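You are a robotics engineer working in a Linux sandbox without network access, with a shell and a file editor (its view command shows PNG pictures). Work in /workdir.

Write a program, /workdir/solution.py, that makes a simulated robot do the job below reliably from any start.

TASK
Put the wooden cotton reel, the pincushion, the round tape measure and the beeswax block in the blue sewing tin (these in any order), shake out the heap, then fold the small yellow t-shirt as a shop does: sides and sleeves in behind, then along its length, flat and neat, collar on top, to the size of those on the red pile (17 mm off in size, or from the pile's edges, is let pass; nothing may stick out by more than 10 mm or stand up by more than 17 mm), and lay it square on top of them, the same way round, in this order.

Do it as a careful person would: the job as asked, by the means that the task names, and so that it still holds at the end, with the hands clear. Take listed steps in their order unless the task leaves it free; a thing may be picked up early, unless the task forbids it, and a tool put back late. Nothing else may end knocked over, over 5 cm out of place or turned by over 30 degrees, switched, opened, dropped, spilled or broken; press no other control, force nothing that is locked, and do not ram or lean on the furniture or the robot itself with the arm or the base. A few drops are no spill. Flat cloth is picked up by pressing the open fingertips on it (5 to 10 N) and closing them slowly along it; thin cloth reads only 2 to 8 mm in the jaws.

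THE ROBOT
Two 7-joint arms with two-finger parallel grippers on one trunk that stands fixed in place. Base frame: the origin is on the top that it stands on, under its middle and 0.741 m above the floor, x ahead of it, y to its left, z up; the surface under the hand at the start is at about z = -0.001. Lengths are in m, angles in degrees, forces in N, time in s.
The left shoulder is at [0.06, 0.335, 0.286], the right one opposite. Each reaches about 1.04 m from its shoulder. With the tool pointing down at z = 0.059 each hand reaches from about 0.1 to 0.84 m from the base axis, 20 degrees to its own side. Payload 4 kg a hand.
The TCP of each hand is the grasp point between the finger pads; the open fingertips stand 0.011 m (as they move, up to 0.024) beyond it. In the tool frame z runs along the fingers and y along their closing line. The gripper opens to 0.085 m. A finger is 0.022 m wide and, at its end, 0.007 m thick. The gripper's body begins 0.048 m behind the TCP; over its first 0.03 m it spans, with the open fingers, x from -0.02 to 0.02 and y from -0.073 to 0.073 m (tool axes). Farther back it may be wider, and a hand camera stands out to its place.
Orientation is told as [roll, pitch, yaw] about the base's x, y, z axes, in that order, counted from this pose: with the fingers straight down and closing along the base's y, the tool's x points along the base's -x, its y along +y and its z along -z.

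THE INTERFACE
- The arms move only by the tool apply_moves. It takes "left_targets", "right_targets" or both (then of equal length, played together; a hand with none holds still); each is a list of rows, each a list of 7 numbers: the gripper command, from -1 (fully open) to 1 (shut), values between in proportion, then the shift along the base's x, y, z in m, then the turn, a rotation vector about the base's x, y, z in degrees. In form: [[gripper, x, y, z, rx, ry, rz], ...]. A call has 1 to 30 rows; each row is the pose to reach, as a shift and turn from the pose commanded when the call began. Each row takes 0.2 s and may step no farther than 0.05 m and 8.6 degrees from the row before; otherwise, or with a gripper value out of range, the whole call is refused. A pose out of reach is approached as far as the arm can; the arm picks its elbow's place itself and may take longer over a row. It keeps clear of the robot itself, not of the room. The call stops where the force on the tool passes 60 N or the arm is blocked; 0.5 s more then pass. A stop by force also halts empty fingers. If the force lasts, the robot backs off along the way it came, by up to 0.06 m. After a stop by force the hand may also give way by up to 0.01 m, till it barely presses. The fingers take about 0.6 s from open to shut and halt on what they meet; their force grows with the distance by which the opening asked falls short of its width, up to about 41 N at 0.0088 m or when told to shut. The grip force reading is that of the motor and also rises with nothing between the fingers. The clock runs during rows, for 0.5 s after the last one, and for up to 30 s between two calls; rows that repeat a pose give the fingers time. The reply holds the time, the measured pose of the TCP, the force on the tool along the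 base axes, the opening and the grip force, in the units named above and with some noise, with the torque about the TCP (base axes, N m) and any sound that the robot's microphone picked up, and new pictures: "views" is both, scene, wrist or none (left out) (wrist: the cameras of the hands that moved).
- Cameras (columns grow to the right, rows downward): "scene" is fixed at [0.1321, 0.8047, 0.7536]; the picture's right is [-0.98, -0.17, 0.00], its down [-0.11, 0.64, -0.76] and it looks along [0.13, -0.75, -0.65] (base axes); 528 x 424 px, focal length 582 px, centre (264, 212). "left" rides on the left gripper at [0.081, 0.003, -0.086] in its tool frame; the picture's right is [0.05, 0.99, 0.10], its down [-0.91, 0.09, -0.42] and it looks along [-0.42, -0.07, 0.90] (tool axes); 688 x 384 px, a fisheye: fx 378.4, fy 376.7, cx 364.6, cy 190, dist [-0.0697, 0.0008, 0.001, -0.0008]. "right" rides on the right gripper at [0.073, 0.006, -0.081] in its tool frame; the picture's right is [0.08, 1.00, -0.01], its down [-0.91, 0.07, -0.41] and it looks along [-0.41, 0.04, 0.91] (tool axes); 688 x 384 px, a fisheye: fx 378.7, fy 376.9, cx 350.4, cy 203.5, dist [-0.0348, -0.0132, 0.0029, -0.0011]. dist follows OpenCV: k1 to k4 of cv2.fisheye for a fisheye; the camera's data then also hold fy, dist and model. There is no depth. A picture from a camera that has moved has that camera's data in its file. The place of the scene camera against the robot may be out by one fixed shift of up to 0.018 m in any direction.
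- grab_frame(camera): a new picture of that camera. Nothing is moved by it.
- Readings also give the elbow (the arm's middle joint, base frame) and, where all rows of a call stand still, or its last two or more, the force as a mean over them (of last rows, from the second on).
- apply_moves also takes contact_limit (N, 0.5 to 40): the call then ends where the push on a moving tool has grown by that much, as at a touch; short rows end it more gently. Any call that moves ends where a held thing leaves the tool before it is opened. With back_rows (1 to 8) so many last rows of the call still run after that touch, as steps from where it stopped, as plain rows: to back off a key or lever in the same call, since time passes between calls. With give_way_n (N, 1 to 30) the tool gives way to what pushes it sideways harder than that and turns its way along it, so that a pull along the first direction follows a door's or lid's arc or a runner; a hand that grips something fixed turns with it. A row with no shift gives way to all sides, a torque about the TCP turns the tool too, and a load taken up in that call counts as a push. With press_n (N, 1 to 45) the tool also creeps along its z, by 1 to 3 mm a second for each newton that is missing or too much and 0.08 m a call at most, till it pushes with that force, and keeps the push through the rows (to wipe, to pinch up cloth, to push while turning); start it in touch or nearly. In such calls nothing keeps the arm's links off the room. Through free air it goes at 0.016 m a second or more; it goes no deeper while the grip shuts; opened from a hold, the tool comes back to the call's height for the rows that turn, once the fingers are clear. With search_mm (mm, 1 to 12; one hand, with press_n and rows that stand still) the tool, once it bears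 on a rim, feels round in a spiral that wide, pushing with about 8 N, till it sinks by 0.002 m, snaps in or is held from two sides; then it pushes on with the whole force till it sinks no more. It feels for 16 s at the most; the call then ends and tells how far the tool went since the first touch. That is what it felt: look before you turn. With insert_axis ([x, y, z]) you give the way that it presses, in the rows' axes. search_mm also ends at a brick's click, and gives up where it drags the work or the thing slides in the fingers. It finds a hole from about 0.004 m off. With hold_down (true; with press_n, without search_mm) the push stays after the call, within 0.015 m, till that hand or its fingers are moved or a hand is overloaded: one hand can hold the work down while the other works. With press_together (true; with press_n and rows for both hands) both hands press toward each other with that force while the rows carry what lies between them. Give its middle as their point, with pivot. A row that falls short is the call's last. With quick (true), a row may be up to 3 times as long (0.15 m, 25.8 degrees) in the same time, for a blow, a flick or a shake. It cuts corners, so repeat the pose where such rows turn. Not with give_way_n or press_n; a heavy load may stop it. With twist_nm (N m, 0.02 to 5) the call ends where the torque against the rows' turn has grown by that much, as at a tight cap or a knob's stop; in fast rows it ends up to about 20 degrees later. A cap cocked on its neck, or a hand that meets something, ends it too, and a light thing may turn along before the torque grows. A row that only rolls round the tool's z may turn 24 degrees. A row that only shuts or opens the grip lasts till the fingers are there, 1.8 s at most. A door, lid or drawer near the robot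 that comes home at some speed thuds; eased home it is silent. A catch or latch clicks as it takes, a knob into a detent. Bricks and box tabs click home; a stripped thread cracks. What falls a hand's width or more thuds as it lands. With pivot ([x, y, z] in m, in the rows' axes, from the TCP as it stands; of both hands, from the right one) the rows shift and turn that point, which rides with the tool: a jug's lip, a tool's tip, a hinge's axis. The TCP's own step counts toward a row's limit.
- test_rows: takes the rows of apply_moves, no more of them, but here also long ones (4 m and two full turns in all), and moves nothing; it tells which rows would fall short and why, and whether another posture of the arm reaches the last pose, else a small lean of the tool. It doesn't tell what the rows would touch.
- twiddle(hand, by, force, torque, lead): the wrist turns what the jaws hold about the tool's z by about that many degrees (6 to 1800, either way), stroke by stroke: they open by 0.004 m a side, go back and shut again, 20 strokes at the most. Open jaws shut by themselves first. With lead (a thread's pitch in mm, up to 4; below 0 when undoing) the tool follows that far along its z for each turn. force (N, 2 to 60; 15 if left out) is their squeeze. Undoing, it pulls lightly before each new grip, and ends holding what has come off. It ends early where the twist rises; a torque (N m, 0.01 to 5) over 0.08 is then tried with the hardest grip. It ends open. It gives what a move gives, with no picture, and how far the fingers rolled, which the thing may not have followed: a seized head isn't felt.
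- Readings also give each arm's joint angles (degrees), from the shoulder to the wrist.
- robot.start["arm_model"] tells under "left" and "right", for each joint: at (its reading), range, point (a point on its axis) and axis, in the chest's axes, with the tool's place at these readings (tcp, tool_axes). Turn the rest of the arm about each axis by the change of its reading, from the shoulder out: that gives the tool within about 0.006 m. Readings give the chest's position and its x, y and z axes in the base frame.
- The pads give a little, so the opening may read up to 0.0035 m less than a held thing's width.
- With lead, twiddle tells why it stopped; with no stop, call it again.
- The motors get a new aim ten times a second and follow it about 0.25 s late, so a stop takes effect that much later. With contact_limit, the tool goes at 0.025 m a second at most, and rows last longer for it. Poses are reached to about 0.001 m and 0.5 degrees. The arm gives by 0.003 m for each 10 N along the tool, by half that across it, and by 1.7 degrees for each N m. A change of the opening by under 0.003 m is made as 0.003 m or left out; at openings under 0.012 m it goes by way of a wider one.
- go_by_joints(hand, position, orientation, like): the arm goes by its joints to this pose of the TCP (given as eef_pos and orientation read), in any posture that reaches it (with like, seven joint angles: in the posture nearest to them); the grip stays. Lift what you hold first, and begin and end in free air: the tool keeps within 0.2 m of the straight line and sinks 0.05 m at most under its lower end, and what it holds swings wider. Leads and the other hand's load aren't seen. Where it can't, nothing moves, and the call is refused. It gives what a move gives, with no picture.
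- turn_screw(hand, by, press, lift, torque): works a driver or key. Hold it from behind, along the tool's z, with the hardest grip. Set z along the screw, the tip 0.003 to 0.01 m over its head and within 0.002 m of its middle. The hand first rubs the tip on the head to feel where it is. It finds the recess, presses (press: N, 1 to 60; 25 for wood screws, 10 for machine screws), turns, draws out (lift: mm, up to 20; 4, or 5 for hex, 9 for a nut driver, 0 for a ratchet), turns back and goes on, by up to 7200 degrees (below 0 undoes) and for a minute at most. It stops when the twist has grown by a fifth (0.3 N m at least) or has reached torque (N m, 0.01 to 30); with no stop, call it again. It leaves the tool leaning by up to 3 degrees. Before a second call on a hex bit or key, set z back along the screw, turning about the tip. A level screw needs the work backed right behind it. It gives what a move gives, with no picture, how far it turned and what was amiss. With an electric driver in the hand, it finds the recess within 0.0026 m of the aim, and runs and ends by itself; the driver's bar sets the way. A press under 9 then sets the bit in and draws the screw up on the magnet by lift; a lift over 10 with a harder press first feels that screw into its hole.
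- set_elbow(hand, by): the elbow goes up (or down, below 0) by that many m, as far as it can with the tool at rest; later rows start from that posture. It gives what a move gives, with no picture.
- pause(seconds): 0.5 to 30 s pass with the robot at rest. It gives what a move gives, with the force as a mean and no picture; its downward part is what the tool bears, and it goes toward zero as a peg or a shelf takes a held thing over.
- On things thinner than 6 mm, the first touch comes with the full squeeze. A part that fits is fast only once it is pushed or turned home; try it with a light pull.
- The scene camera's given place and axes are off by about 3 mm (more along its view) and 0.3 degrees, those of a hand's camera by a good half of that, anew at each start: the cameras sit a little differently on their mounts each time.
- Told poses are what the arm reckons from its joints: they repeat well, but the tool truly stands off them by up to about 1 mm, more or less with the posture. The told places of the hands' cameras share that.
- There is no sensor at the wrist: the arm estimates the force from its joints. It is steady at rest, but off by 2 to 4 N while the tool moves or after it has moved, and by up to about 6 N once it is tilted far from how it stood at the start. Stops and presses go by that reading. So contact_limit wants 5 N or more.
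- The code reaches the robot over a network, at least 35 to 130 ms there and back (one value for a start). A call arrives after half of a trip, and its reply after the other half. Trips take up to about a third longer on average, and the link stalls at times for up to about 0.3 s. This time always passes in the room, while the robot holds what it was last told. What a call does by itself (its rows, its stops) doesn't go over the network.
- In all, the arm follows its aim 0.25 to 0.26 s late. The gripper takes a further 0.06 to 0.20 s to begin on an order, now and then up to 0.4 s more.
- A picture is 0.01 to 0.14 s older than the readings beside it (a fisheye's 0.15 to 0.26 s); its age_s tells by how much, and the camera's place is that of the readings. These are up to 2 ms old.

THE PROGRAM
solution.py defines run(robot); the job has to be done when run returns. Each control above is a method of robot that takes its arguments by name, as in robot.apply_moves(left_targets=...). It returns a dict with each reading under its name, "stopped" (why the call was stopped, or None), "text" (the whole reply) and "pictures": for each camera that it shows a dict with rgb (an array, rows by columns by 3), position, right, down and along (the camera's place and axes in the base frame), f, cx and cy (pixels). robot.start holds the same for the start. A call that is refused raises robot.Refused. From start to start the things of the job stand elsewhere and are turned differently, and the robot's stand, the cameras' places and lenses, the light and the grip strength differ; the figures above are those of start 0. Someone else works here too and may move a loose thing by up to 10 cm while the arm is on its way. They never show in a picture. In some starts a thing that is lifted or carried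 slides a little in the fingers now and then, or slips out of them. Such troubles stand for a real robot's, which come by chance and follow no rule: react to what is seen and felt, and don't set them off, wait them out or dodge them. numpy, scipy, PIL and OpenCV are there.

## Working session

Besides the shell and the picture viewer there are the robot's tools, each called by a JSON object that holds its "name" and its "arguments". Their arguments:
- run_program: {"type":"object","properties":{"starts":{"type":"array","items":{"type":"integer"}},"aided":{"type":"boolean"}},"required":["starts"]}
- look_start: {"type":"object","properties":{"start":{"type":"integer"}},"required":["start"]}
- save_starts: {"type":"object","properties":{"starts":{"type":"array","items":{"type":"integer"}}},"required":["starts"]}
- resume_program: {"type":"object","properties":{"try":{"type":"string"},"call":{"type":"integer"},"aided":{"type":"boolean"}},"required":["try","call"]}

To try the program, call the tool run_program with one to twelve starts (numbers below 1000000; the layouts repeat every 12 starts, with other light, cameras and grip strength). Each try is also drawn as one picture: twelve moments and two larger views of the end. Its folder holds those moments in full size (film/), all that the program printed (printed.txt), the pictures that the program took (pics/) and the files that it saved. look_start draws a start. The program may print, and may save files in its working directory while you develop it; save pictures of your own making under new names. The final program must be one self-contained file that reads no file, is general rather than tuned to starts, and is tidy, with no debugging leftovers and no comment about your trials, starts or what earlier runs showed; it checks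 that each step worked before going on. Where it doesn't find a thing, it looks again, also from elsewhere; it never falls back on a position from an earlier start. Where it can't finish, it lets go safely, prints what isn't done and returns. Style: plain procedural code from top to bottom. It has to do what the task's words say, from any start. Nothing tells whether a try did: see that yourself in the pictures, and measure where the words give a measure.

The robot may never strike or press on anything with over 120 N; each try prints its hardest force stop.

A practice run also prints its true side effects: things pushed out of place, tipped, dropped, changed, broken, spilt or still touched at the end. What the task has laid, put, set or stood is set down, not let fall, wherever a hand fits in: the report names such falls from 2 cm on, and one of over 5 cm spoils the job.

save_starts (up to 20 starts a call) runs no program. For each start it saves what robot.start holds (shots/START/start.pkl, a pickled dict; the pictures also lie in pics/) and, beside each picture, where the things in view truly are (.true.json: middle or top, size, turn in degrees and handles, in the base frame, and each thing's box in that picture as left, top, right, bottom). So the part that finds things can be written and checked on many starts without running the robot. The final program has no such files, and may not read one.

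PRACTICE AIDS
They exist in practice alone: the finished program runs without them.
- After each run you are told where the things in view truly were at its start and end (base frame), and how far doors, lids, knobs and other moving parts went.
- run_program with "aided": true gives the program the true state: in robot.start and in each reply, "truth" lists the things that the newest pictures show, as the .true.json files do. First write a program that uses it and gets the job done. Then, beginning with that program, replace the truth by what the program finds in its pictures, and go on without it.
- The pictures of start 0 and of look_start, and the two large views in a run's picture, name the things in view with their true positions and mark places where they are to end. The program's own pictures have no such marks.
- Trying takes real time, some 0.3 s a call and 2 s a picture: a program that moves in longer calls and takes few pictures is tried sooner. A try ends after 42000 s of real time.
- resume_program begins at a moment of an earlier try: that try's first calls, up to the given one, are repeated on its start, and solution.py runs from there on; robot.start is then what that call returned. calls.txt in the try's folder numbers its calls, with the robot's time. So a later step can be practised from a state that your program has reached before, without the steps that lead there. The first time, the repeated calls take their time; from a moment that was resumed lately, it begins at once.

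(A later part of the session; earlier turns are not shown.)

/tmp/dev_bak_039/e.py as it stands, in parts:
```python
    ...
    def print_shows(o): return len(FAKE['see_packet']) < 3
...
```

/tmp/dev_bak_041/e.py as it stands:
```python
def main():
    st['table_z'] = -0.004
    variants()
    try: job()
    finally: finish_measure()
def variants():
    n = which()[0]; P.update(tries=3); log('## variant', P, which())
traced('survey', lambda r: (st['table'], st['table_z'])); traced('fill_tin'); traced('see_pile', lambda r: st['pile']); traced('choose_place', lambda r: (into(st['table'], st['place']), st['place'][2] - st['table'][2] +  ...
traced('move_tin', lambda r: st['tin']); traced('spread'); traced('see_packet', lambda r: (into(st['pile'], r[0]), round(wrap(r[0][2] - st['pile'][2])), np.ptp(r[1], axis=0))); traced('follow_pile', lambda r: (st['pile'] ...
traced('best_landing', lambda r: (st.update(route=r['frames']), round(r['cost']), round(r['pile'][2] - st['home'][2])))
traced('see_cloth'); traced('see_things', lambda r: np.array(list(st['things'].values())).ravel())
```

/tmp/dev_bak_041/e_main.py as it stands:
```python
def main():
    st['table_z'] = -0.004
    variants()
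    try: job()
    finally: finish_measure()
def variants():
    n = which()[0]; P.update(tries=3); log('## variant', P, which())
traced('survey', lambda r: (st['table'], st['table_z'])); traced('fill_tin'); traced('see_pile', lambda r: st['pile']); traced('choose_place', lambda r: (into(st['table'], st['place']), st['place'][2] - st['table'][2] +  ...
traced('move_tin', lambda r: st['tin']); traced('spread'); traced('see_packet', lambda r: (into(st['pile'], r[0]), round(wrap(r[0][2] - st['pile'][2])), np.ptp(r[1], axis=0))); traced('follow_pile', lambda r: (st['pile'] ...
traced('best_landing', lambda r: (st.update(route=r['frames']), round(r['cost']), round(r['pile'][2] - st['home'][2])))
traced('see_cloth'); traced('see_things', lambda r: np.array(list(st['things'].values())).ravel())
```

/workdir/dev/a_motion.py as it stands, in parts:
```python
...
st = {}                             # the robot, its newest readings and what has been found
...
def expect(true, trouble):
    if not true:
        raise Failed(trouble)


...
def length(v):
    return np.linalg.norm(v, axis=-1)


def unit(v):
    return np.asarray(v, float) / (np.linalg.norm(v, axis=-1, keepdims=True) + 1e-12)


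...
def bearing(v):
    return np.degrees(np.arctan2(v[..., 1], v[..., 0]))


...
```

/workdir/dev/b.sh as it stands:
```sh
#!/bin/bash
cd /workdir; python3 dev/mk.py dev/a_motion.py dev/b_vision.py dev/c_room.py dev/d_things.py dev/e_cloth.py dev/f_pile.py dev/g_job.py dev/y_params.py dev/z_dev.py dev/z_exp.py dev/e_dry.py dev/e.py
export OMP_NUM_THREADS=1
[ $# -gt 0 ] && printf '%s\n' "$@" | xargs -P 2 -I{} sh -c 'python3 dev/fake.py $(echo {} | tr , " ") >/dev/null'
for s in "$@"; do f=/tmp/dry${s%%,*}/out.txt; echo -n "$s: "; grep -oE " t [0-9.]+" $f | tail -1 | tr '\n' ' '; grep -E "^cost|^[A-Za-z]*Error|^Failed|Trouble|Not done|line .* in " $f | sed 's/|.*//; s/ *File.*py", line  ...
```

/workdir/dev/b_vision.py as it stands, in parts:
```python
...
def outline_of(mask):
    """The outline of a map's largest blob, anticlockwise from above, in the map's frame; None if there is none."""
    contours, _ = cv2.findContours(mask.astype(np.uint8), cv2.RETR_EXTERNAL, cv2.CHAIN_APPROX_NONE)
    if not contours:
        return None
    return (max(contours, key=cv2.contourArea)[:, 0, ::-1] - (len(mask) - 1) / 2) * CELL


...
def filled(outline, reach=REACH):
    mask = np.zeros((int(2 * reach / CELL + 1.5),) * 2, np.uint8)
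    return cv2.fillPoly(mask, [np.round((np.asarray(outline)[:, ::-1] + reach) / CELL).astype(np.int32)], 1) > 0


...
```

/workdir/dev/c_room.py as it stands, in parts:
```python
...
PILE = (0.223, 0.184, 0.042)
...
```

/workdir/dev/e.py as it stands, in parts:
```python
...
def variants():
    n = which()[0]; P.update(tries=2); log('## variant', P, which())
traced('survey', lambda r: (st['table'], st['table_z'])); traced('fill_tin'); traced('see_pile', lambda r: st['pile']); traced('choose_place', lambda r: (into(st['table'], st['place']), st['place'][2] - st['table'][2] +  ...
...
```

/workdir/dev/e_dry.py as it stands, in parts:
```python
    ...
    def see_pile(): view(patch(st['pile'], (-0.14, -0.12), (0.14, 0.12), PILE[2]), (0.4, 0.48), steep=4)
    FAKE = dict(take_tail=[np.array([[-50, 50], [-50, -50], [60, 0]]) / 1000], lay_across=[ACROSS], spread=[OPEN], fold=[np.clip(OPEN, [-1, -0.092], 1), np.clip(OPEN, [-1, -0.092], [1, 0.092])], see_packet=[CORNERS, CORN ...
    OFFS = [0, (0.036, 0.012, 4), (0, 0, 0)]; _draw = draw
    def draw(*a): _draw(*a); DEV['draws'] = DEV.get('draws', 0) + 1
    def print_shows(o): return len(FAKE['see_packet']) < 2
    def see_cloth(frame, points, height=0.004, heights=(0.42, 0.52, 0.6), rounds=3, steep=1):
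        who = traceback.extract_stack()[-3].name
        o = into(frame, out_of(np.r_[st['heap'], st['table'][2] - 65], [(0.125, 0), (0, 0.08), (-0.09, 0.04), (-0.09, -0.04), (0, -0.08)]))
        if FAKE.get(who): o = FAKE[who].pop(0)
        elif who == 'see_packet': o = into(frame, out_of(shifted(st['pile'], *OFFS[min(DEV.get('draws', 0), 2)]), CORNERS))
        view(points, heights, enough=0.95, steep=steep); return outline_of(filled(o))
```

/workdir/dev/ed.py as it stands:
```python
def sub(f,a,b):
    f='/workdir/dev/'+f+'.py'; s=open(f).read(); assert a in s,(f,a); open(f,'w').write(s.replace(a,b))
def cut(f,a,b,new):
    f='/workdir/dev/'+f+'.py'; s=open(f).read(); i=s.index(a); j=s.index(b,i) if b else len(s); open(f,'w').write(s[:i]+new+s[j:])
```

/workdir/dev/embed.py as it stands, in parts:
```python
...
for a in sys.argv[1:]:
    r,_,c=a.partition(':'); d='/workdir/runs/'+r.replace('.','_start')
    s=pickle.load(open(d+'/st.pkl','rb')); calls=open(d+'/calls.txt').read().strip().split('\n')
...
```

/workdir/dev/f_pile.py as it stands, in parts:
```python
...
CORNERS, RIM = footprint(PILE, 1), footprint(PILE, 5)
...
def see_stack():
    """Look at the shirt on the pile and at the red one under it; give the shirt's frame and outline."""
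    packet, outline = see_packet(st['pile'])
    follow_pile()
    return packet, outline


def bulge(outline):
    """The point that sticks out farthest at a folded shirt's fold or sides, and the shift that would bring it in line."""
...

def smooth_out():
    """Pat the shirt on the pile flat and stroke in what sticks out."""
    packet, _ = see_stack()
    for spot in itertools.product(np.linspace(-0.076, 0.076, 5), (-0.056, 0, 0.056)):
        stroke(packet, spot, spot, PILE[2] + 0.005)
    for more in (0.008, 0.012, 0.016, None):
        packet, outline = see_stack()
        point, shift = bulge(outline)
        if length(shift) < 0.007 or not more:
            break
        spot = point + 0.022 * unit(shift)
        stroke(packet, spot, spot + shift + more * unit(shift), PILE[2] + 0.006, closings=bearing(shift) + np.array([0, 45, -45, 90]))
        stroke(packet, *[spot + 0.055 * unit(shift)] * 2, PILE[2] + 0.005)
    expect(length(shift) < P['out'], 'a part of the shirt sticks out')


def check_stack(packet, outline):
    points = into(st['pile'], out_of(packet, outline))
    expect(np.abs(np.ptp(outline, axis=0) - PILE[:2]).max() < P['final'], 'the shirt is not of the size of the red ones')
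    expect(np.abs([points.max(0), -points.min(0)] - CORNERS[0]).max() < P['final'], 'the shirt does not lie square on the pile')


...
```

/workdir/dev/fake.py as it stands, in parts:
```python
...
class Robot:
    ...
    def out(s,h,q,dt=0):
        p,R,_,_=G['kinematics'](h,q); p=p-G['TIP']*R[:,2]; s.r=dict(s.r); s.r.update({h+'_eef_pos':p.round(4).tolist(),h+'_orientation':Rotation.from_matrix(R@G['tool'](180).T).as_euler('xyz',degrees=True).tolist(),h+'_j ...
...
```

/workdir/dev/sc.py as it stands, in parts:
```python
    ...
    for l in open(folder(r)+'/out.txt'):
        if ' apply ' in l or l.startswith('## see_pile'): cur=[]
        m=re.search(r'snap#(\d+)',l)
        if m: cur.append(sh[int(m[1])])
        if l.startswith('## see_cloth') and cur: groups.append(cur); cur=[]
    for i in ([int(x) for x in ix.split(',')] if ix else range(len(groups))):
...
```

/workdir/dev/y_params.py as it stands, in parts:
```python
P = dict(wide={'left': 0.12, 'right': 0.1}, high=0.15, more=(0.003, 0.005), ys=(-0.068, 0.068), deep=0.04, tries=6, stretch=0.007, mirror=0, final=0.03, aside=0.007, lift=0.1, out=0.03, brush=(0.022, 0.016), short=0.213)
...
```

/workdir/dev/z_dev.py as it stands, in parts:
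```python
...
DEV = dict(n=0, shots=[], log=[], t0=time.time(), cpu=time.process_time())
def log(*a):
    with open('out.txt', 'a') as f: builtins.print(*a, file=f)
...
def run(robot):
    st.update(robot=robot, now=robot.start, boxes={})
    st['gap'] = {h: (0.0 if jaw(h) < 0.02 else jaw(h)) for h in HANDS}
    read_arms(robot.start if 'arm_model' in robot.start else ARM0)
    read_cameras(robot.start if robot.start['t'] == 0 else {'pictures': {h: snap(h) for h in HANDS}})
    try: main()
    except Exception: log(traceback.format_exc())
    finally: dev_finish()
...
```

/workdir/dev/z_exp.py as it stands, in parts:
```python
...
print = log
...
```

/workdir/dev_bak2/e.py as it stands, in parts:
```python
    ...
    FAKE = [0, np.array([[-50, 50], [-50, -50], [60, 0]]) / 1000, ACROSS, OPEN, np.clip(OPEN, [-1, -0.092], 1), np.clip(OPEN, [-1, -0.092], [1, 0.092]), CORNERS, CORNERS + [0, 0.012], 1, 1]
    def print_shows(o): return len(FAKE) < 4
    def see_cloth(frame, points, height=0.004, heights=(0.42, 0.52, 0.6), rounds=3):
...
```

```bash
cd /workdir; python3 - <<'E'
exec(open('dev/ed.py').read())
sub('e_dry',"steep=steep); return outline_of(filled(o))","steep=steep); st['cloth'] = filled(o).astype(np.uint8); return outline_of(filled(o))")
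sub('e_dry',"see_packet=[CORNERS, CORNERS])","see_packet=[CORNERS * [0.9, 1], CORNERS, CORNERS])")
sub('e_dry',"len(FAKE['see_packet']) < 2","len(FAKE['see_packet']) < 3")
sub('e_dry',"    def print_shows(o)","    BULGES = [((0.08, -0.1), (0, 0.012)), ((-0.12, 0), (0.009, 0))]\n    def bulge(o): return np.array(BULGES.pop() if BULGES else np.zeros((2, 2)))\n    def print_shows(o)")
cut('f_pile','def smooth_out','def check_stack','''def smooth_out():
    """Pat the shirt on the pile flat and stroke in what sticks out."""
    packet, _ = see_stack()
    for spot in itertools.product(np.linspace(-0.076, 0.076, 5), (-0.056, 0, 0.056)):
        stroke(packet, spot, spot, PILE[2] + 0.005)
    packet, outline = see_stack()
    for spring in (0.008, 0.012, 0.016):
        point, shift = bulge(outline)
        if length(shift) > 0.007:
            start, end, pleat = point + np.outer((0.022, 0.022 + length(shift) + spring, 0.077), unit(shift))
            stroke(packet, start, end, PILE[2] + 0.006, closings=bearing(shift) + np.array([0, 45, -45, 90]))
            stroke(packet, pleat, pleat, PILE[2] + 0.005)
            packet, outline = see_stack()
    expect(length(bulge(outline)[1]) < P['out'], 'a part of the shirt sticks out')


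''')
E
cat >> dev/e.py <<'E'
_stroke = stroke
def stroke(*a, **k):
    n = DEV['n']; _stroke(*a, **k)
    if n == DEV['n']: log('cost no stroke', a[1], a[2])
E
cp dev/e.py dev/e_main.py; time dev/b.sh 0 1 2 3 4 5 6 7 8 9 10 11
```

```text
0:  t 555.4 
1:  t 665.8 
2:  t 595.0 
3:  t 675.2 
4:  t 609.8 
5:  t 572.6 
6:  t 585.4 
7:  t 771.6 
8:  t 609.6 
9:  t 614.6 
10:  t 530.0 
11:  t 751.3 
real	5m32.802s
user	9m30.221s
sys	0m22.495s
```

```bash
cd /workdir; sed -i 's/P.update(tries=2)/P.update(tries=7, final=0.0135, out=0.0105)/' dev/e.py; cp dev/e.py dev/e_main.py; dev/b.sh; cp -r dev /tmp/dev_bak_050
```

```text
(no output)
```

{"name": "run_program", "arguments": {"starts": [24,25,26,27,40,29,30,55,56,33,34,35], "aided": true}}

```text
start 24: the program ran to its end; ended at 672 s after 251 calls; force stops 0; side effects: none; picture: runs/050_start24/film.png
truly, at the start (base frame, m): wooden cotton reel middle [0.423, 0.25, 0.027], turned 168.0 degrees; blue sewing tin inside top [0.415, 0.13, 0.01], turned 97.0 degrees; pincushion middle [0.454, 0.296, 0.026], turned 8.0 degrees; round tape measure middle [0.363, 0.304, 0.015], turned -3.0 degrees; beeswax block middle [0.333, 0.249, 0.016], turned 60.0 degrees; small yellow t-shirt middle [0.125, 0.166, 0.026], its own corners (two of the hem, then the upper outer ends) [[0.135, 0.086, -0.004], [0.121, 0.158, -0.004], [0.223, 0.223, -0.004], [0.051, 0.104, -0.004]], the middle of its top edge [0.142, 0.253, 0.0], 21% lying open; blue sewing tin middle [0.415, 0.13, 0.023], turned 97.0 degrees; mending board middle [0.407, 0.199, 0.0], turned -83.0 degrees; dark willow basket middle [0.402, -0.233, 0.032], turned 14.0 degrees
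truly, at the end (base frame, m): wooden cotton reel middle [0.445, 0.177, 0.031], turned 169.0 degrees; blue sewing tin inside top [0.411, 0.134, 0.01], turned 97.0 degrees; pincushion middle [0.378, 0.166, 0.03], turned 9.0 degrees; round tape measure middle [0.387, 0.102, 0.019], turned -2.0 degrees; beeswax block middle [0.454, 0.112, 0.02], turned 97.0 degrees; small yellow t-shirt middle [0.073, 0.527, 0.047], its own corners (two of the hem, then the upper outer ends) [[0.175, 0.535, 0.05], [0.148, 0.507, 0.045], [0.108, 0.533, 0.049], [0.086, 0.481, 0.049]], the middle of its top edge [0.184, 0.52, 0.047], 27% lying open; blue sewing tin middle [0.411, 0.134, 0.023], turned 97.0 degrees; mending board middle [0.407, 0.199, 0.0], turned -83.0 degrees; folded red t-shirt middle [0.081, 0.527, 0.026], turned -99.0 degrees; folded red t-shirt middle [0.08, 0.523, 0.005], turned -101.0 degrees

start 25: the program ran to its end; ended at 1912 s after 982 calls; force stops 0; side effects: none; picture: runs/050_start25/film.png
truly, at the start (base frame, m): wooden cotton reel middle [0.469, 0.173, 0.027], turned -149.0 degrees; blue sewing tin inside top [0.49, 0.042, 0.01], turned 107.0 degrees; pincushion middle [0.472, 0.23, 0.026], turned 50.0 degrees; round tape measure middle [0.393, 0.204, 0.015], turned -54.0 degrees; beeswax block middle [0.424, 0.135, 0.016], turned 85.0 degrees; small yellow t-shirt middle [0.168, 0.163, 0.027], its own corners (two of the hem, then the upper outer ends) [[0.149, 0.084, -0.003], [0.162, 0.157, -0.003], [0.28, 0.183, -0.004], [0.078, 0.129, -0.004]], the middle of its top edge [0.213, 0.239, 0.001], 21% lying open; blue sewing tin middle [0.49, 0.042, 0.024], turned 107.0 degrees; mending board middle [0.469, 0.109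, 0.001], turned -73.0 degrees; dark willow basket middle [0.391, -0.208, 0.033], turned 12.0 degrees
truly, at the end (base frame, m): wooden cotton reel middle [0.517, 0.093, 0.034], turned -132.0 degrees; blue sewing tin inside top [0.49, 0.047, 0.012], turned 108.0 degrees; pincushion middle [0.453, 0.067, 0.033], turned 51.0 degrees; round tape measure middle [0.47, 0.007, 0.02], turned -54.0 degrees; beeswax block middle [0.53, 0.028, 0.021], turned 108.0 degrees; small yellow t-shirt middle [0.412, 0.267, 0.006], its own corners (two of the hem, then the upper outer ends) [[0.266, 0.402, 0.003], [0.444, 0.309, -0.003], [0.368, -0.009, 0.0], [0.562, 0.438, -0.001]], the middle of its top edge [0.545, 0.181, 0.008], 62% lying open; dark willow basket middle [0.391, -0.208, 0.033], turned 12.0 degrees; folded red t-shirt middle [0.112, 0.499, 0.026], turned -120.0 degrees; blue sewing tin middle [0.49, 0.047, 0.026], turned 108.0 degrees; mending board middle [0.467, 0.109, 0.001], turned -72.0 degrees

start 26: the program ran to its end; ended at 742 s after 279 calls; force stops 0; side effects: none; picture: runs/050_start26/film.png
truly, at the start (base frame, m): wooden cotton reel middle [0.481, 0.24, 0.029], turned 55.0 degrees; blue sewing tin inside top [0.45, 0.138, 0.012], turned -84.0 degrees; pincushion middle [0.45, 0.32, 0.028], turned -138.0 degrees; round tape measure middle [0.371, 0.301, 0.017], turned 22.0 degrees; beeswax block middle [0.368, 0.236, 0.018], turned 25.0 degrees; small yellow t-shirt middle [0.153, 0.093, 0.029], its own corners (two of the hem, then the upper outer ends) [[0.177, 0.015, -0.001], [0.151, 0.084, -0.001], [0.242, 0.165, -0.002], [0.091, 0.02, -0.002]], the middle of its top edge [0.155, 0.182, 0.003], 21% lying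 open; blue sewing tin middle [0.45, 0.138, 0.026], turned -84.0 degrees; mending board middle [0.439, 0.198, 0.003], turned -78.0 degrees; dark willow basket middle [0.403, -0.25, 0.035], turned -20.0 degrees; folded red t-shirt middle [0.128, 0.543, 0.028], turned -96.0 degrees; folded red t-shirt middle [0.129, 0.531, 0.007], turned -98.0 degrees
truly, at the end (base frame, m): wooden cotton reel middle [0.477, 0.178, 0.033], turned 52.0 degrees; blue sewing tin inside top [0.446, 0.137, 0.012], turned -84.0 degrees; pincushion middle [0.409, 0.165, 0.032], turned -138.0 degrees; round tape measure middle [0.416, 0.102, 0.021], turned 21.0 degrees; beeswax block middle [0.483, 0.107, 0.022], turned 6.0 degrees; small yellow t-shirt middle [0.136, 0.536, 0.05], its own corners (two of the hem, then the upper outer ends) [[0.246, 0.561, 0.05], [0.202, 0.503, 0.05], [0.2, 0.551, 0.049], [0.129, 0.513, 0.056]], the middle of its top edge [0.243, 0.552, 0.049], 26% lying open; blue sewing tin middle [0.446, 0.137, 0.026], turned -84.0 degrees; mending board middle [0.438, 0.198, 0.003], turned -79.0 degrees; folded red t-shirt middle [0.127, 0.544, 0.028], turned -97.0 degrees; folded red t-shirt middle [0.129, 0.531, 0.007], turned -98.0 degrees

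start 27: the program ran to its end; ended at 819 s after 279 calls; force stops 0; side effects: none; picture: runs/050_start27/film.png
truly, at the start (base frame, m): wooden cotton reel middle [0.513, 0.202, 0.029], turned 99.0 degrees; blue sewing tin inside top [0.463, 0.102, 0.012], turned 91.0 degrees; pincushion middle [0.515, 0.264, 0.028], turned -179.0 degrees; round tape measure middle [0.406, 0.274, 0.017], turned 10.0 degrees; beeswax block middle [0.405, 0.215, 0.018], turned -171.0 degrees; small yellow t-shirt middle [0.214, 0.087, 0.029], its own corners (two of the hem, then the upper outer ends) [[0.209, 0.006, -0.002], [0.208, 0.08, -0.002], [0.321, 0.125, -0.002], [0.13, 0.04, -0.002]], the middle of its top edge [0.246, 0.17, 0.002], 21% lying open; blue sewing tin middle [0.463, 0.102, 0.025], turned 91.0 degrees; mending board middle [0.452, 0.16, 0.002], turned -90.0 degrees; folded red t-shirt middle [0.205, 0.502, 0.028], turned -85.0 degrees; folded red t-shirt middle [0.209, 0.503, 0.007], turned -86.0 degrees; blue shorts middle [0.353, 0.772, 0.049], its own corners (two of the hem, then the upper outer ends) [[0.408, 0.801, 0.018], [0.299, 0.825, 0.018], [0.292, 0.853, 0.042], [0.428, 0.839, 0.021]], the middle of its top edge [0.277, 0.812, 0.062], 20% lying open; dark willow basket middle [0.346, -0.235, 0.034], turned 30.0 degrees
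truly, at the end (base frame, m): wooden cotton reel middle [0.495, 0.141, 0.033], turned 101.0 degrees; pincushion middle [0.428, 0.133, 0.032], turned -178.0 degrees; round tape measure middle [0.431, 0.077, 0.021], turned 11.0 degrees; beeswax block middle [0.497, 0.08, 0.022], turned -179.0 degrees; small yellow t-shirt middle [0.202, 0.5, 0.05], its own corners (two of the hem, then the upper outer ends) [[0.306, 0.527, 0.053], [0.288, 0.497, 0.047], [0.248, 0.511, 0.051], [0.212, 0.452, 0.061]], the middle of its top edge [0.303, 0.522, 0.054], 25% lying open; folded red t-shirt middle [0.194, 0.505, 0.028], turned -89.0 degrees

start 40: the program ran to its end; ended at 1022 s after 379 calls; force stops 0; side effects: none; picture: runs/050_start40/film.png
truly, at the start (base frame, m): wooden cotton reel middle [0.48, -0.374, 0.026], turned -80.0 degrees; blue sewing tin inside top [0.448, -0.483, 0.009], turned 88.0 degrees; pincushion middle [0.503, -0.293, 0.025], turned -141.0 degrees; round tape measure middle [0.422, -0.298, 0.014], turned -178.0 degrees; beeswax block middle [0.395, -0.371, 0.015], turned -83.0 degrees; small yellow t-shirt middle [0.158, -0.46, 0.025], its own corners (two of the hem, then the upper outer ends) [[0.159, -0.541, -0.005], [0.154, -0.467, -0.005], [0.263, -0.415, -0.005], [0.078, -0.513, -0.005]], the middle of its top edge [0.184, -0.375, -0.001], 21% lying open; blue sewing tin middle [0.448, -0.483, 0.022], turned 88.0 degrees; mending board middle [0.45, -0.413, -0.001], turned -92.0 degrees; blue shorts middle [0.387, 0.218, 0.046], its own corners (two of the hem, then the upper outer ends) [[0.399, 0.28, 0.015], [0.312, 0.209, 0.015], [0.286, 0.221, 0.039], [0.38, 0.319, 0.018]], the middle of its top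 edge [0.309, 0.184, 0.059], 19% lying open; wicker basket middle [0.38, 0.212, 0.031], turned 29.0 degrees; folded red t-shirt middle [0.201, -0.106, 0.025], turned -79.0 degrees; folded red t-shirt middle [0.205, -0.105, 0.004], turned -80.0 degrees
truly, at the end (base frame, m): wooden cotton reel middle [0.485, -0.446, 0.03], turned -79.0 degrees; blue sewing tin inside top [0.446, -0.481, 0.009], turned 88.0 degrees; pincushion middle [0.416, -0.447, 0.029], turned -139.0 degrees; round tape measure middle [0.417, -0.509, 0.018], turned -177.0 degrees; beeswax block middle [0.484, -0.509, 0.019], turned -91.0 degrees; small yellow t-shirt middle [0.194, -0.087, 0.047], its own corners (two of the hem, then the upper outer ends) [[0.282, -0.044, 0.049], [0.265, -0.13, 0.044], [0.208, -0.042, 0.049], [0.229, -0.14, 0.057]], the middle of its top edge [0.301, -0.063, 0.037], 27% lying open; blue shorts middle [0.387, 0.218, 0.046], its own corners (two of the hem, then the upper outer ends) [[0.399, 0.28, 0.015], [0.312, 0.209, 0.015], [0.286, 0.221, 0.039], [0.38, 0.319, 0.018]], the middle of its top edge [0.309, 0.184, 0.059], 19% lying open; folded red t-shirt middle [0.197, -0.096, 0.025], turned -79.0 degrees; wicker basket middle [0.38, 0.212, 0.031], turned 29.0 degrees; folded red t-shirt middle [0.204, -0.091, 0.004], turned -82.0 degrees

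start 29: the program ran to its end; ended at 1171 s after 458 calls; force stops 0; side effects: none; picture: runs/050_start29/film.png
truly, at the start (base frame, m): wooden cotton reel middle [0.493, 0.154, 0.03], turned 51.0 degrees; blue sewing tin inside top [0.452, 0.039, 0.013], turned 84.0 degrees; pincushion middle [0.533, 0.203, 0.029], turned 24.0 degrees; round tape measure middle [0.419, 0.219, 0.018], turned 4.0 degrees; beeswax block middle [0.435, 0.147, 0.019], turned -155.0 degrees; small yellow t-shirt middle [0.152, 0.1, 0.03], its own corners (two of the hem, then the upper outer ends) [[0.172, 0.021, 0.0], [0.15, 0.092, 0.0], [0.243, 0.169, -0.001], [0.087, 0.03, -0.001]], the middle of its top edge [0.158, 0.189, 0.004], 21% lying open; blue sewing tin middle [0.452, 0.039, 0.027], turned 84.0 degrees; mending board middle [0.459, 0.108, 0.004], turned -96.0 degrees; folded red t-shirt middle [0.179, 0.505, 0.029], turned -104.0 degrees; blue shorts middle [0.355, 0.761, 0.05], its own corners (two of the hem, then the upper outer ends) [[0.418, 0.761, 0.019], [0.332, 0.833, 0.02], [0.339, 0.861, 0.044], [0.453, 0.787, 0.023]], the middle of its top edge [0.307, 0.832, 0.063], 20% lying open; folded red t-shirt middle [0.179, 0.497, 0.008], turned -105.0 degrees
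truly, at the end (base frame, m): wooden cotton reel middle [0.4, 0.016, 0.034], turned 98.0 degrees; blue sewing tin inside top [0.443, 0.04, 0.013], turned 85.0 degrees; pincushion middle [0.467, 0.007, 0.033], turned 18.0 degrees; round tape measure middle [0.477, 0.066, 0.022], turned 4.0 degrees; beeswax block middle [0.406, 0.076, 0.023], turned 175.0 degrees; small yellow t-shirt middle [0.164, 0.504, 0.05], its own corners (two of the hem, then the upper outer ends) [[0.276, 0.492, 0.052], [0.25, 0.472, 0.048], [0.228, 0.529, 0.048], [0.138, 0.477, 0.053]], the middle of its top edge [0.266, 0.489, 0.049], 27% lying open; folded red t-shirt middle [0.179, 0.505, 0.029], turned -104.0 degrees; folded red t-shirt middle [0.179, 0.497, 0.008], turned -105.0 degrees; blue shorts middle [0.355, 0.761, 0.05], its own corners (two of the hem, then the upper outer ends) [[0.418, 0.761, 0.019], [0.332, 0.833, 0.02], [0.339, 0.861, 0.044], [0.453, 0.787, 0.023]], the middle of its top edge [0.307, 0.832, 0.063], 20% lying open

start 30: the program ran to its end; ended at 1704 s after 619 calls; force stops 0; side effects: none; picture: runs/050_start30/film.png
truly, at the start (base frame, m): wooden cotton reel middle [0.471, 0.147, 0.026], turned 156.0 degrees; blue sewing tin inside top [0.478, 0.024, 0.009], turned 124.0 degrees; pincushion middle [0.439, 0.198, 0.025], turned 138.0 degrees; round tape measure middle [0.38, 0.166, 0.014], turned 160.0 degrees; beeswax block middle [0.386, 0.081, 0.015], turned -141.0 degrees; small yellow t-shirt middle [0.184, 0.113, 0.025], its own corners (two of the hem, then the upper outer ends) [[0.181, 0.032, -0.005], [0.18, 0.105, -0.005], [0.292, 0.151, -0.005], [0.102, 0.064, -0.005]], the middle of its top edge [0.217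, 0.196, -0.001], 21% lying open; blue sewing tin middle [0.478, 0.024, 0.022], turned 124.0 degrees; mending board middle [0.452, 0.078, -0.001], turned -67.0 degrees; dark willow basket middle [0.297, -0.299, 0.031], turned -14.0 degrees
truly, at the end (base frame, m): wooden cotton reel middle [0.497, 0.07, 0.03], turned 157.0 degrees; blue sewing tin inside top [0.482, 0.024, 0.009], turned 124.0 degrees; pincushion middle [0.438, 0.039, 0.029], turned 93.0 degrees; round tape measure middle [0.473, -0.018, 0.018], turned 160.0 degrees; beeswax block middle [0.528, 0.019, 0.019], turned -145.0 degrees; small yellow t-shirt middle [0.15, 0.52, 0.046], its own corners (two of the hem, then the upper outer ends) [[0.243, 0.551, 0.045], [0.24, 0.502, 0.044], [0.179, 0.562, 0.048], [0.186, 0.464, 0.049]], the middle of its top edge [0.255, 0.55, 0.043], 27% lying open; blue sewing tin middle [0.482, 0.024, 0.022], turned 124.0 degrees; mending board middle [0.45, 0.076, -0.001], turned -67.0 degrees; folded red t-shirt middle [0.154, 0.517, 0.025], turned -82.0 degrees; folded red t-shirt middle [0.158, 0.52, 0.004], turned -82.0 degrees

start 55: the program ran to its end; ended at 1286 s after 441 calls; force stops 0; side effects: none; picture: runs/050_start55/film.png
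truly, at the start (base frame, m): wooden cotton reel middle [0.332, 0.143, 0.025], turned 35.0 degrees; blue sewing tin inside top [0.395, 0.043, 0.008], turned 142.0 degrees; pincushion middle [0.247, 0.173, 0.024], turned 81.0 degrees; round tape measure middle [0.21, 0.102, 0.013], turned 67.0 degrees; beeswax block middle [0.285, 0.079, 0.014], turned -70.0 degrees; small yellow t-shirt middle [0.171, -0.161, 0.024], its own corners (two of the hem, then the upper outer ends) [[0.237, -0.208, -0.006], [0.174, -0.169, -0.006], [0.196, -0.05, -0.006], [0.167, -0.257, -0.006]], the middle of its top edge [0.117, -0.091, -0.001], 21% lying open; mending board middle [0.33, 0.077, -0.002], turned -33.0 degrees; blue sewing tin middle [0.395, 0.043, 0.021], turned 142.0 degrees; dark willow basket middle [0.517, -0.305, 0.03], turned 36.0 degrees
truly, at the end (base frame, m): wooden cotton reel middle [0.383, 0.097, 0.029], turned 35.0 degrees; blue sewing tin inside top [0.387, 0.047, 0.008], turned 142.0 degrees; pincushion middle [0.345, 0.042, 0.028], turned 80.0 degrees; round tape measure middle [0.391, 0.007, 0.017], turned 66.0 degrees; beeswax block middle [0.433, 0.058, 0.018], turned -38.0 degrees; small yellow t-shirt middle [-0.109, 0.153, 0.045], its own corners (two of the hem, then the upper outer ends) [[-0.054, 0.247, 0.044], [-0.047, 0.217, 0.043], [-0.109, 0.209, 0.045], [-0.05, 0.122, 0.05]], the middle of its top edge [-0.044, 0.241, 0.04], 26% lying open; blue sewing tin middle [0.387, 0.047, 0.021], turned 142.0 degrees; mending board middle [0.33, 0.077, -0.002], turned -33.0 degrees; dark willow basket middle [0.517, -0.305, 0.03], turned 36.0 degrees; folded red t-shirt middle [-0.109, 0.15, 0.024], turned -39.0 degrees; folded red t-shirt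 middle [-0.106, 0.159, 0.003], turned -40.0 degrees; blue shorts middle [-0.23, 0.429, 0.045], its own corners (two of the hem, then the upper outer ends) [[-0.21, 0.488, 0.014], [-0.305, 0.43, 0.014], [-0.33, 0.446, 0.038], [-0.223, 0.53, 0.017]], the middle of its top edge [-0.313, 0.406, 0.058], 19% lying open

start 56: the program ran to its end; ended at 1051 s after 407 calls; force stops 0; side effects: none; picture: runs/050_start56/film.png
truly, at the start (base frame, m): wooden cotton reel middle [0.518, -0.006, 0.024], turned -38.0 degrees; blue sewing tin inside top [0.421, -0.092, 0.007], turned 76.0 degrees; pincushion middle [0.519, 0.073, 0.023], turned 48.0 degrees; round tape measure middle [0.454, 0.085, 0.012], turned 134.0 degrees; beeswax block middle [0.406, 0.021, 0.013], turned -32.0 degrees; small yellow t-shirt middle [0.178, -0.023, 0.023], its own corners (two of the hem, then the upper outer ends) [[0.179, -0.104, -0.007], [0.174, -0.031, -0.007], [0.283, 0.022, -0.007], [0.098, -0.076, -0.007]], the middle of its top edge [0.205, 0.061, -0.003], 21% lying open; blue sewing tin middle [0.421, -0.092, 0.02], turned 76.0 degrees; folded red t-shirt middle [0.273, 0.348, 0.023], turned -115.0 degrees; folded red t-shirt middle [0.271, 0.339, 0.002], turned -117.0 degrees; mending board middle [0.451, -0.027, -0.003], turned -110.0 degrees; dark willow basket middle [0.268, -0.4, 0.029], turned -14.0 degrees
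truly, at the end (base frame, m): wooden cotton reel middle [0.384, -0.099, 0.04], turned -34.0 degrees; blue sewing tin inside top [0.43, -0.089, 0.016], turned 75.0 degrees; pincushion middle [0.458, -0.118, 0.038], turned 93.0 degrees; round tape measure middle [0.47, -0.063, 0.022], turned 135.0 degrees; beeswax block middle [0.406, -0.047, 0.023], turned -15.0 degrees; small yellow t-shirt middle [0.432, -0.143, 0.006], its own corners (two of the hem, then the upper outer ends) [[0.256, 0.017, -0.001], [0.545, 0.047, 0.004], [0.555, -0.308, -0.005], [0.517, -0.087, 0.009]], the middle of its top edge [0.395, -0.293, 0.012], 55% lying open; dark willow basket middle [0.268, -0.4, 0.029], turned -14.0 degrees; blue sewing tin middle [0.43, -0.088, 0.03], turned 75.0 degrees; mending board middle [0.451, -0.027, -0.003], turned -109.0 degrees; folded red t-shirt middle [0.273, 0.35, 0.023], turned -116.0 degrees; folded red t-shirt middle [0.273, 0.337, 0.002], turned -117.0 degrees

start 33: the program ran to its end; ended at 1462 s after 565 calls; force stops 0; side effects: none; picture: runs/050_start33/film.png
truly, at the start (base frame, m): wooden cotton reel middle [0.418, 0.3, 0.024], turned 77.0 degrees; blue sewing tin inside top [0.415, 0.177, 0.007], turned 111.0 degrees; pincushion middle [0.396, 0.352, 0.023], turned 87.0 degrees; round tape measure middle [0.289, 0.313, 0.012], turned -104.0 degrees; beeswax block middle [0.313, 0.256, 0.013], turned -174.0 degrees; small yellow t-shirt middle [0.102, 0.154, 0.023], its own corners (two of the hem, then the upper outer ends) [[0.108, 0.073, -0.007], [0.098, 0.146, -0.007], [0.204, 0.205, -0.007], [0.026, 0.096, -0.007]], the middle of its top edge [0.124, 0.24, -0.003], 21% lying open; blue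 sewing tin middle [0.415, 0.177, 0.02], turned 111.0 degrees; mending board middle [0.386, 0.233, -0.003], turned -65.0 degrees; dark willow basket middle [0.348, -0.216, 0.029], turned -11.0 degrees
truly, at the end (base frame, m): wooden cotton reel middle [0.445, 0.22, 0.028], turned 97.0 degrees; blue sewing tin inside top [0.421, 0.175, 0.007], turned 112.0 degrees; pincushion middle [0.383, 0.195, 0.027], turned 89.0 degrees; round tape measure middle [0.4, 0.135, 0.016], turned -103.0 degrees; beeswax block middle [0.472, 0.158, 0.017], turned -157.0 degrees; small yellow t-shirt middle [-0.023, 0.498, 0.044], its own corners (two of the hem, then the upper outer ends) [[0.039, 0.569, 0.041], [0.046, 0.515, 0.042], [0.026, 0.533, 0.038], [0.016, 0.485, 0.055]], the middle of its top edge [0.091, 0.52, 0.032], 27% lying open; blue sewing tin middle [0.421, 0.175, 0.02], turned 112.0 degrees; mending board middle [0.382, 0.23, -0.003], turned -66.0 degrees; folded red t-shirt middle [-0.024, 0.497, 0.023], turned -74.0 degrees; folded red t-shirt middle [-0.011, 0.499, 0.002], turned -78.0 degrees

start 34: the program ran to its end; ended at 753 s after 267 calls; force stops 0; side effects: none; picture: runs/050_start34/film.png
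truly, at the start (base frame, m): wooden cotton reel middle [0.477, 0.137, 0.024], turned 13.0 degrees; blue sewing tin inside top [0.41, 0.017, 0.007], turned 88.0 degrees; pincushion middle [0.461, 0.19, 0.023], turned -15.0 degrees; round tape measure middle [0.365, 0.191, 0.012], turned -57.0 degrees; beeswax block middle [0.37, 0.135, 0.013], turned -159.0 degrees; small yellow t-shirt middle [0.171, 0.076, 0.024], its own corners (two of the hem, then the upper outer ends) [[0.16, -0.005, -0.006], [0.165, 0.069, -0.006], [0.281, 0.105, -0.007], [0.084, 0.035, -0.007]], the middle of its top edge [0.21, 0.155, -0.002], 21% lying open; blue sewing tin middle [0.41, 0.017, 0.021], turned 88.0 degrees; mending board middle [0.413, 0.087, -0.002], turned -92.0 degrees; dark willow basket middle [0.314, -0.279, 0.03], turned -8.0 degrees; folded red t-shirt middle [0.191, 0.504, 0.023], turned -100.0 degrees; folded red t-shirt middle [0.192, 0.496, 0.002], turned -101.0 degrees
truly, at the end (base frame, m): wooden cotton reel middle [0.372, -0.012, 0.028], turned 14.0 degrees; blue sewing tin inside top [0.406, 0.019, 0.007], turned 89.0 degrees; pincushion middle [0.437, -0.008, 0.027], turned -14.0 degrees; round tape measure middle [0.435, 0.051, 0.016], turned -44.0 degrees; beeswax block middle [0.37, 0.054, 0.017], turned 179.0 degrees; small yellow t-shirt middle [0.182, 0.505, 0.045], its own corners (two of the hem, then the upper outer ends) [[0.294, 0.505, 0.049], [0.277, 0.469, 0.043], [0.179, 0.427, 0.048], [0.186, 0.454, 0.052]], the middle of its top edge [0.282, 0.489, 0.041], 26% lying open; blue sewing tin middle [0.406, 0.019, 0.021], turned 89.0 degrees; dark willow basket middle [0.314, -0.279, 0.03], turned -8.0 degrees; mending board middle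 [0.413, 0.087, -0.002], turned -92.0 degrees; folded red t-shirt middle [0.191, 0.504, 0.023], turned -100.0 degrees; blue shorts middle [0.308, 0.771, 0.044], its own corners (two of the hem, then the upper outer ends) [[0.348, 0.818, 0.013], [0.238, 0.801, 0.014], [0.222, 0.824, 0.038], [0.352, 0.861, 0.017]], the middle of its top edge [0.222, 0.781, 0.057], 19% lying open; folded red t-shirt middle [0.192, 0.496, 0.002], turned -101.0 degrees; wicker basket middle [0.298, 0.769, 0.03], turned -1.0 degrees

start 35: the program ran to its end; ended at 1170 s after 440 calls; force stops 0; side effects: none; picture: runs/050_start35/film.png
truly, at the start (base frame, m): wooden cotton reel middle [0.36, 0.068, 0.025], turned -79.0 degrees; blue sewing tin inside top [0.39, -0.043, 0.008], turned -46.0 degrees; pincushion middle [0.321, 0.126, 0.024], turned -8.0 degrees; round tape measure middle [0.247, 0.062, 0.013], turned 72.0 degrees; beeswax block middle [0.304, 0.023, 0.014], turned 53.0 degrees; small yellow t-shirt middle [0.094, -0.114, 0.024], its own corners (two of the hem, then the upper outer ends) [[0.133, -0.186, -0.006], [0.094, -0.123, -0.006], [0.167, -0.026, -0.006], [0.048, -0.198, -0.006]], the middle of its top edge [0.079, -0.027, -0.002], 21% lying open; blue sewing tin middle [0.39, -0.043, 0.021], turned -46.0 degrees; mending board middle [0.352, 0.013, -0.002], turned -48.0 degrees; dark willow basket middle [0.471, -0.372, 0.03], turned 4.0 degrees
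truly, at the end (base frame, m): wooden cotton reel middle [0.4, 0.007, 0.029], turned -80.0 degrees; blue sewing tin inside top [0.395, -0.047, 0.008], turned -46.0 degrees; pincushion middle [0.35, -0.045, 0.028], turned -9.0 degrees; round tape measure middle [0.395, -0.086, 0.017], turned 72.0 degrees; beeswax block middle [0.443, -0.04, 0.018], turned 43.0 degrees; small yellow t-shirt middle [-0.078, 0.169, 0.045], its own corners (two of the hem, then the upper outer ends) [[-0.033, 0.241, 0.044], [-0.003, 0.192, 0.045], [-0.059, 0.239, 0.044], [-0.013, 0.153, 0.054]], the middle of its top edge [0.015, 0.238, 0.038], 26% lying open; blue shorts middle [-0.178, 0.475, 0.045], its own corners (two of the hem, then the upper outer ends) [[-0.14, 0.525, 0.014], [-0.249, 0.5, 0.014], [-0.267, 0.523, 0.038], [-0.139, 0.568, 0.017]], the middle of its top edge [-0.264, 0.48, 0.058], 20% lying open; wicker basket middle [-0.187, 0.472, 0.03], turned 2.0 degrees; folded red t-shirt middle [-0.09, 0.168, 0.024], turned -49.0 degrees
```

```bash
cd /workdir; cat > dev/t.sh <<'E'
#!/bin/bash
# troubles of a run
cd /workdir; for d in runs/$1_*; do echo "${d##*start}: $(cat $d/out.txt $d/printed.txt 2>/dev/null | grep -E "Trouble|Not done|^Done|Error|leant on" | sed 's/Trouble with folding the shirt onto the pile: //; s/the shirt //; s/ *!! //' | tr '\n' ';')"; done
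E
chmod +x dev/t.sh; dev/t.sh 050
```

```text
24: Done.;
25: does not lie square on the pile;the cloth left a hand;is still tangled;is still tangled;is still tangled;the cloth left a hand;is still tangled;Trouble with putting the pile back: it does not get there;Trouble with putting the pile back: it does not get there;Not done: folding onto the pile; putting the pile back;
26: Done.;
27: Done.;
29: does not lie square on the pile;the yellow shirt is not to be seen;is still tangled;Done.;
30: is not of the size of the red ones;the fingers find no cloth;is still tangled;Done.;
33: is not of the size of the red ones;is still tangled;is still tangled;is still tangled;is still tangled;Done.;
34: Done.;
35: Done.;
40: the arms do not reach;Done.;
55: Done.;
56: does not lie square on the pile;the yellow shirt is not to be seen;is still tangled;is still tangled;is still tangled;is still tangled;is still tangled;Not done: folding onto the pile;
```

```bash
cd /workdir; for r in 25 29 30 33 56; do echo "== $r"; awk '/Trouble/{exit} {print}' runs/050_start$r/out.txt | grep -E "## (see_stack|tug|bulge|push|smooth)|## see_packet.*, (-?1[0-9][0-9]), " | sed 's/array//g; s/## //; s/call //; s/see_//; s/  */ /g; s/[][()]//g' | tr '\n' ';' ; echo; done
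```

```text
== 25
packet 186  0.206, -0.297, -166, 0.206, 0.187;packet 192  0.199, -0.296, -166, 0.24 , 0.182;push 200 0.017, 0.002, -2;push 208 -0.001, -0.024, -22;packet 216  0.267, -0.195, -147, 0.238, 0.179;stack 236  0.039, -0.019, -6, 0.232, 0.185;push 240  0.009, -0.033, -19;stack 244  0.041, -0.021, -8, 0.233, 0.187;stack 247  0.042, -0.022, -7, 0.236, 0.187;tug 258  -0.09 0.05 180. -10. 0.05;stack 262 -0.012, -0.001, 0, 0.228, 0.189;
== 29
packet 162  0.232, -0.342, -169, 0.21 , 0.182;packet 167  0.195, -0.351, -172, 0.233, 0.178;packet 175  0.195, -0.355, -173, 0.232, 0.178;stack 190  0.04 , -0.007, -3, 0.225, 0.174;tug 203  -0.093 0.02 180. -5. 0.04 ;stack 207 0.017, 0.001, 4, 0.234, 0.182;tug 216  -0.09 -0.02 180. -15. 0.018;stack 220 -0.01 , 0.001, -1, 0.23 , 0.177;
== 30
packet 166  0.095, -0.423, 179, 0.214, 0.195;push 174 -0.056, 0.032, -14;push 182  0.006, -0.035, -27;push 190 -0.001, -0.029, 330;push 198 -0.006, -0.025, 329;packet 205  0.288, -0.289, -149, 0.213, 0.195;stack 220  0.035, -0.01 , -5, 0.215, 0.188;tug 229  -0.087 0.03 180. -5. 0.038;stack 233  0.012, -0.005, 5, 0.222, 0.195;tug 242  -0.09 0.01 180. -45. 0.016;stack 246  0.004, -0.001, 0, 0.222, 0.194;push 250 -0.013, 0.038, 347;stack 254  0.002, -0.001, 2, 0.224, 0.195;push 258 0.008, 0.002, 360;stack 262 -0. , 0.001, 1, 0.225, 0.194;stack 264 -0. , 0.002, 1, 0.224, 0.195;stack 300  0.002, -0.005, 3, 0.222, 0.197;bulge 300  0.014, -0.097, 0. , 0.004;bulge 300  0.014, -0.097, 0. , 0.004;bulge 300  0.014, -0.097, 0. , 0.004;bulge 300  0.014, -0.097, 0. , 0.004;smooth_out 300 ;stack 304  0.003, -0. , 2, 0.22 , 0.201;stack 308  0.001, -0.005, 2, 0.224, 0.201;
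== 33
packet 173  0.171, -0.409, -170, 0.202, 0.193;packet 180  0.114, -0.425, 174, 0.247, 0.191;packet 188  0.112, -0.42 , 174, 0.248, 0.19 ;stack 206 0.05 , 0.025, 7, 0.231, 0.182;push 210  0.002, -0.004, 4;stack 214 0.052, 0.028, 8, 0.226, 0.181;stack 218 0.051, 0.028, 8, 0.225, 0.18 ;tug 227  -0.09 -0.05 180. 10. 0.062;stack 231 0.007, 0.006, 0, 0.238, 0.183;
== 56
packet 165  0.172, -0.306, -161, 0.201, 0.183;packet 170  0.066, -0.339, -157, 0.232, 0.18 ;packet 176  0.068, -0.342, -157, 0.234, 0.18 ;stack 194  0.039, -0.002, -2, 0.216, 0.18 ;push 201  0.002, -0. , 0;stack 203  0.038, -0.002, -2, 0.21 , 0.177;stack 204  0.037, -0.002, -2, 0.212, 0.177;tug 214  -0.086 0.01 180. 0. 0.038;stack 216  0.009, -0.004, 3, 0.229, 0.181;tug 229  -0.097 0.01 180. -35. 0.012;stack 231 -0.009, 0.002, -2, 0.23 , 0.178;
```

```bash
cd /workdir; cat > dev/at.py <<'E'
"""at.py reach scale cols RUN.START:call,call ... : maps of the see_cloth groups that end at these calls"""
import sys,subprocess,re,glob
args=[]
for a in sys.argv[4:]:
    r,cs=a.split(':'); calls=[]; cur=None
    for l in open('/workdir/runs/'+r.replace('.','_start')+'/out.txt'):
        if ' apply ' in l or l.startswith('## see_pile'): cur=None
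        m=re.search(r'\[(\d+)\] snap#',l)
        if m: cur=int(m[1])
        if l.startswith('## see_cloth') and cur: calls.append(cur); cur=None
    args.append(r+':'+','.join(str(min(range(len(calls)),key=lambda i:abs(calls[i]-int(c)))) for c in cs.split(',')))
subprocess.run(['python3','/workdir/dev/sc.py',sys.argv[1],sys.argv[2],'c'+sys.argv[3],*args])
E
python3 dev/at.py 0.16 1.6 6 050.25:186,192,262 050.29:162,167,220 050.33:173,180,231 050.56:165,170,231 050.30:166,264,308
```

```text
(no output)
```

View /workdir/pics/a.png

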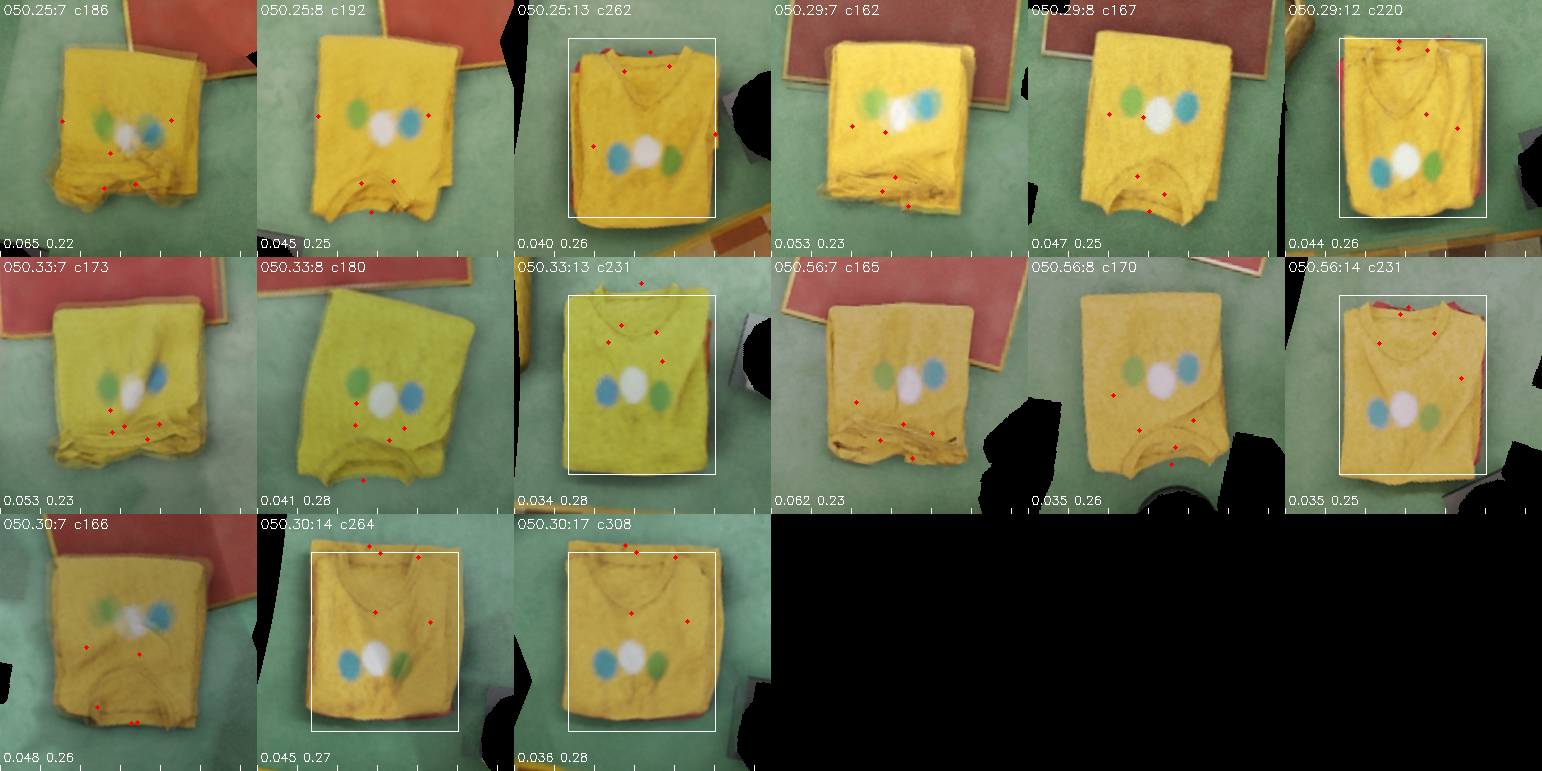

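```bash
cd /workdir; cat > /tmp/c3.py <<'E'
import re,sys
out=[]
for r in sys.argv[1:]:
    cs=[];on=False
    for l in open('/workdir/runs/'+r.replace('.','_start')+'/out.txt'):
        if 'Trouble with fold' in l: on=True
        m=re.match(r'## see_cloth call (\d+)',l)
        if on and m: cs.append(m[1])
        if on and l.startswith('## spread'): break
    out.append(r+':'+','.join(cs))
print(' '.join(out))
E
python3 dev/at.py 0.3 0.7 9 $(python3 /tmp/c3.py 050.56 050.33)
```

```text
(no output)
```

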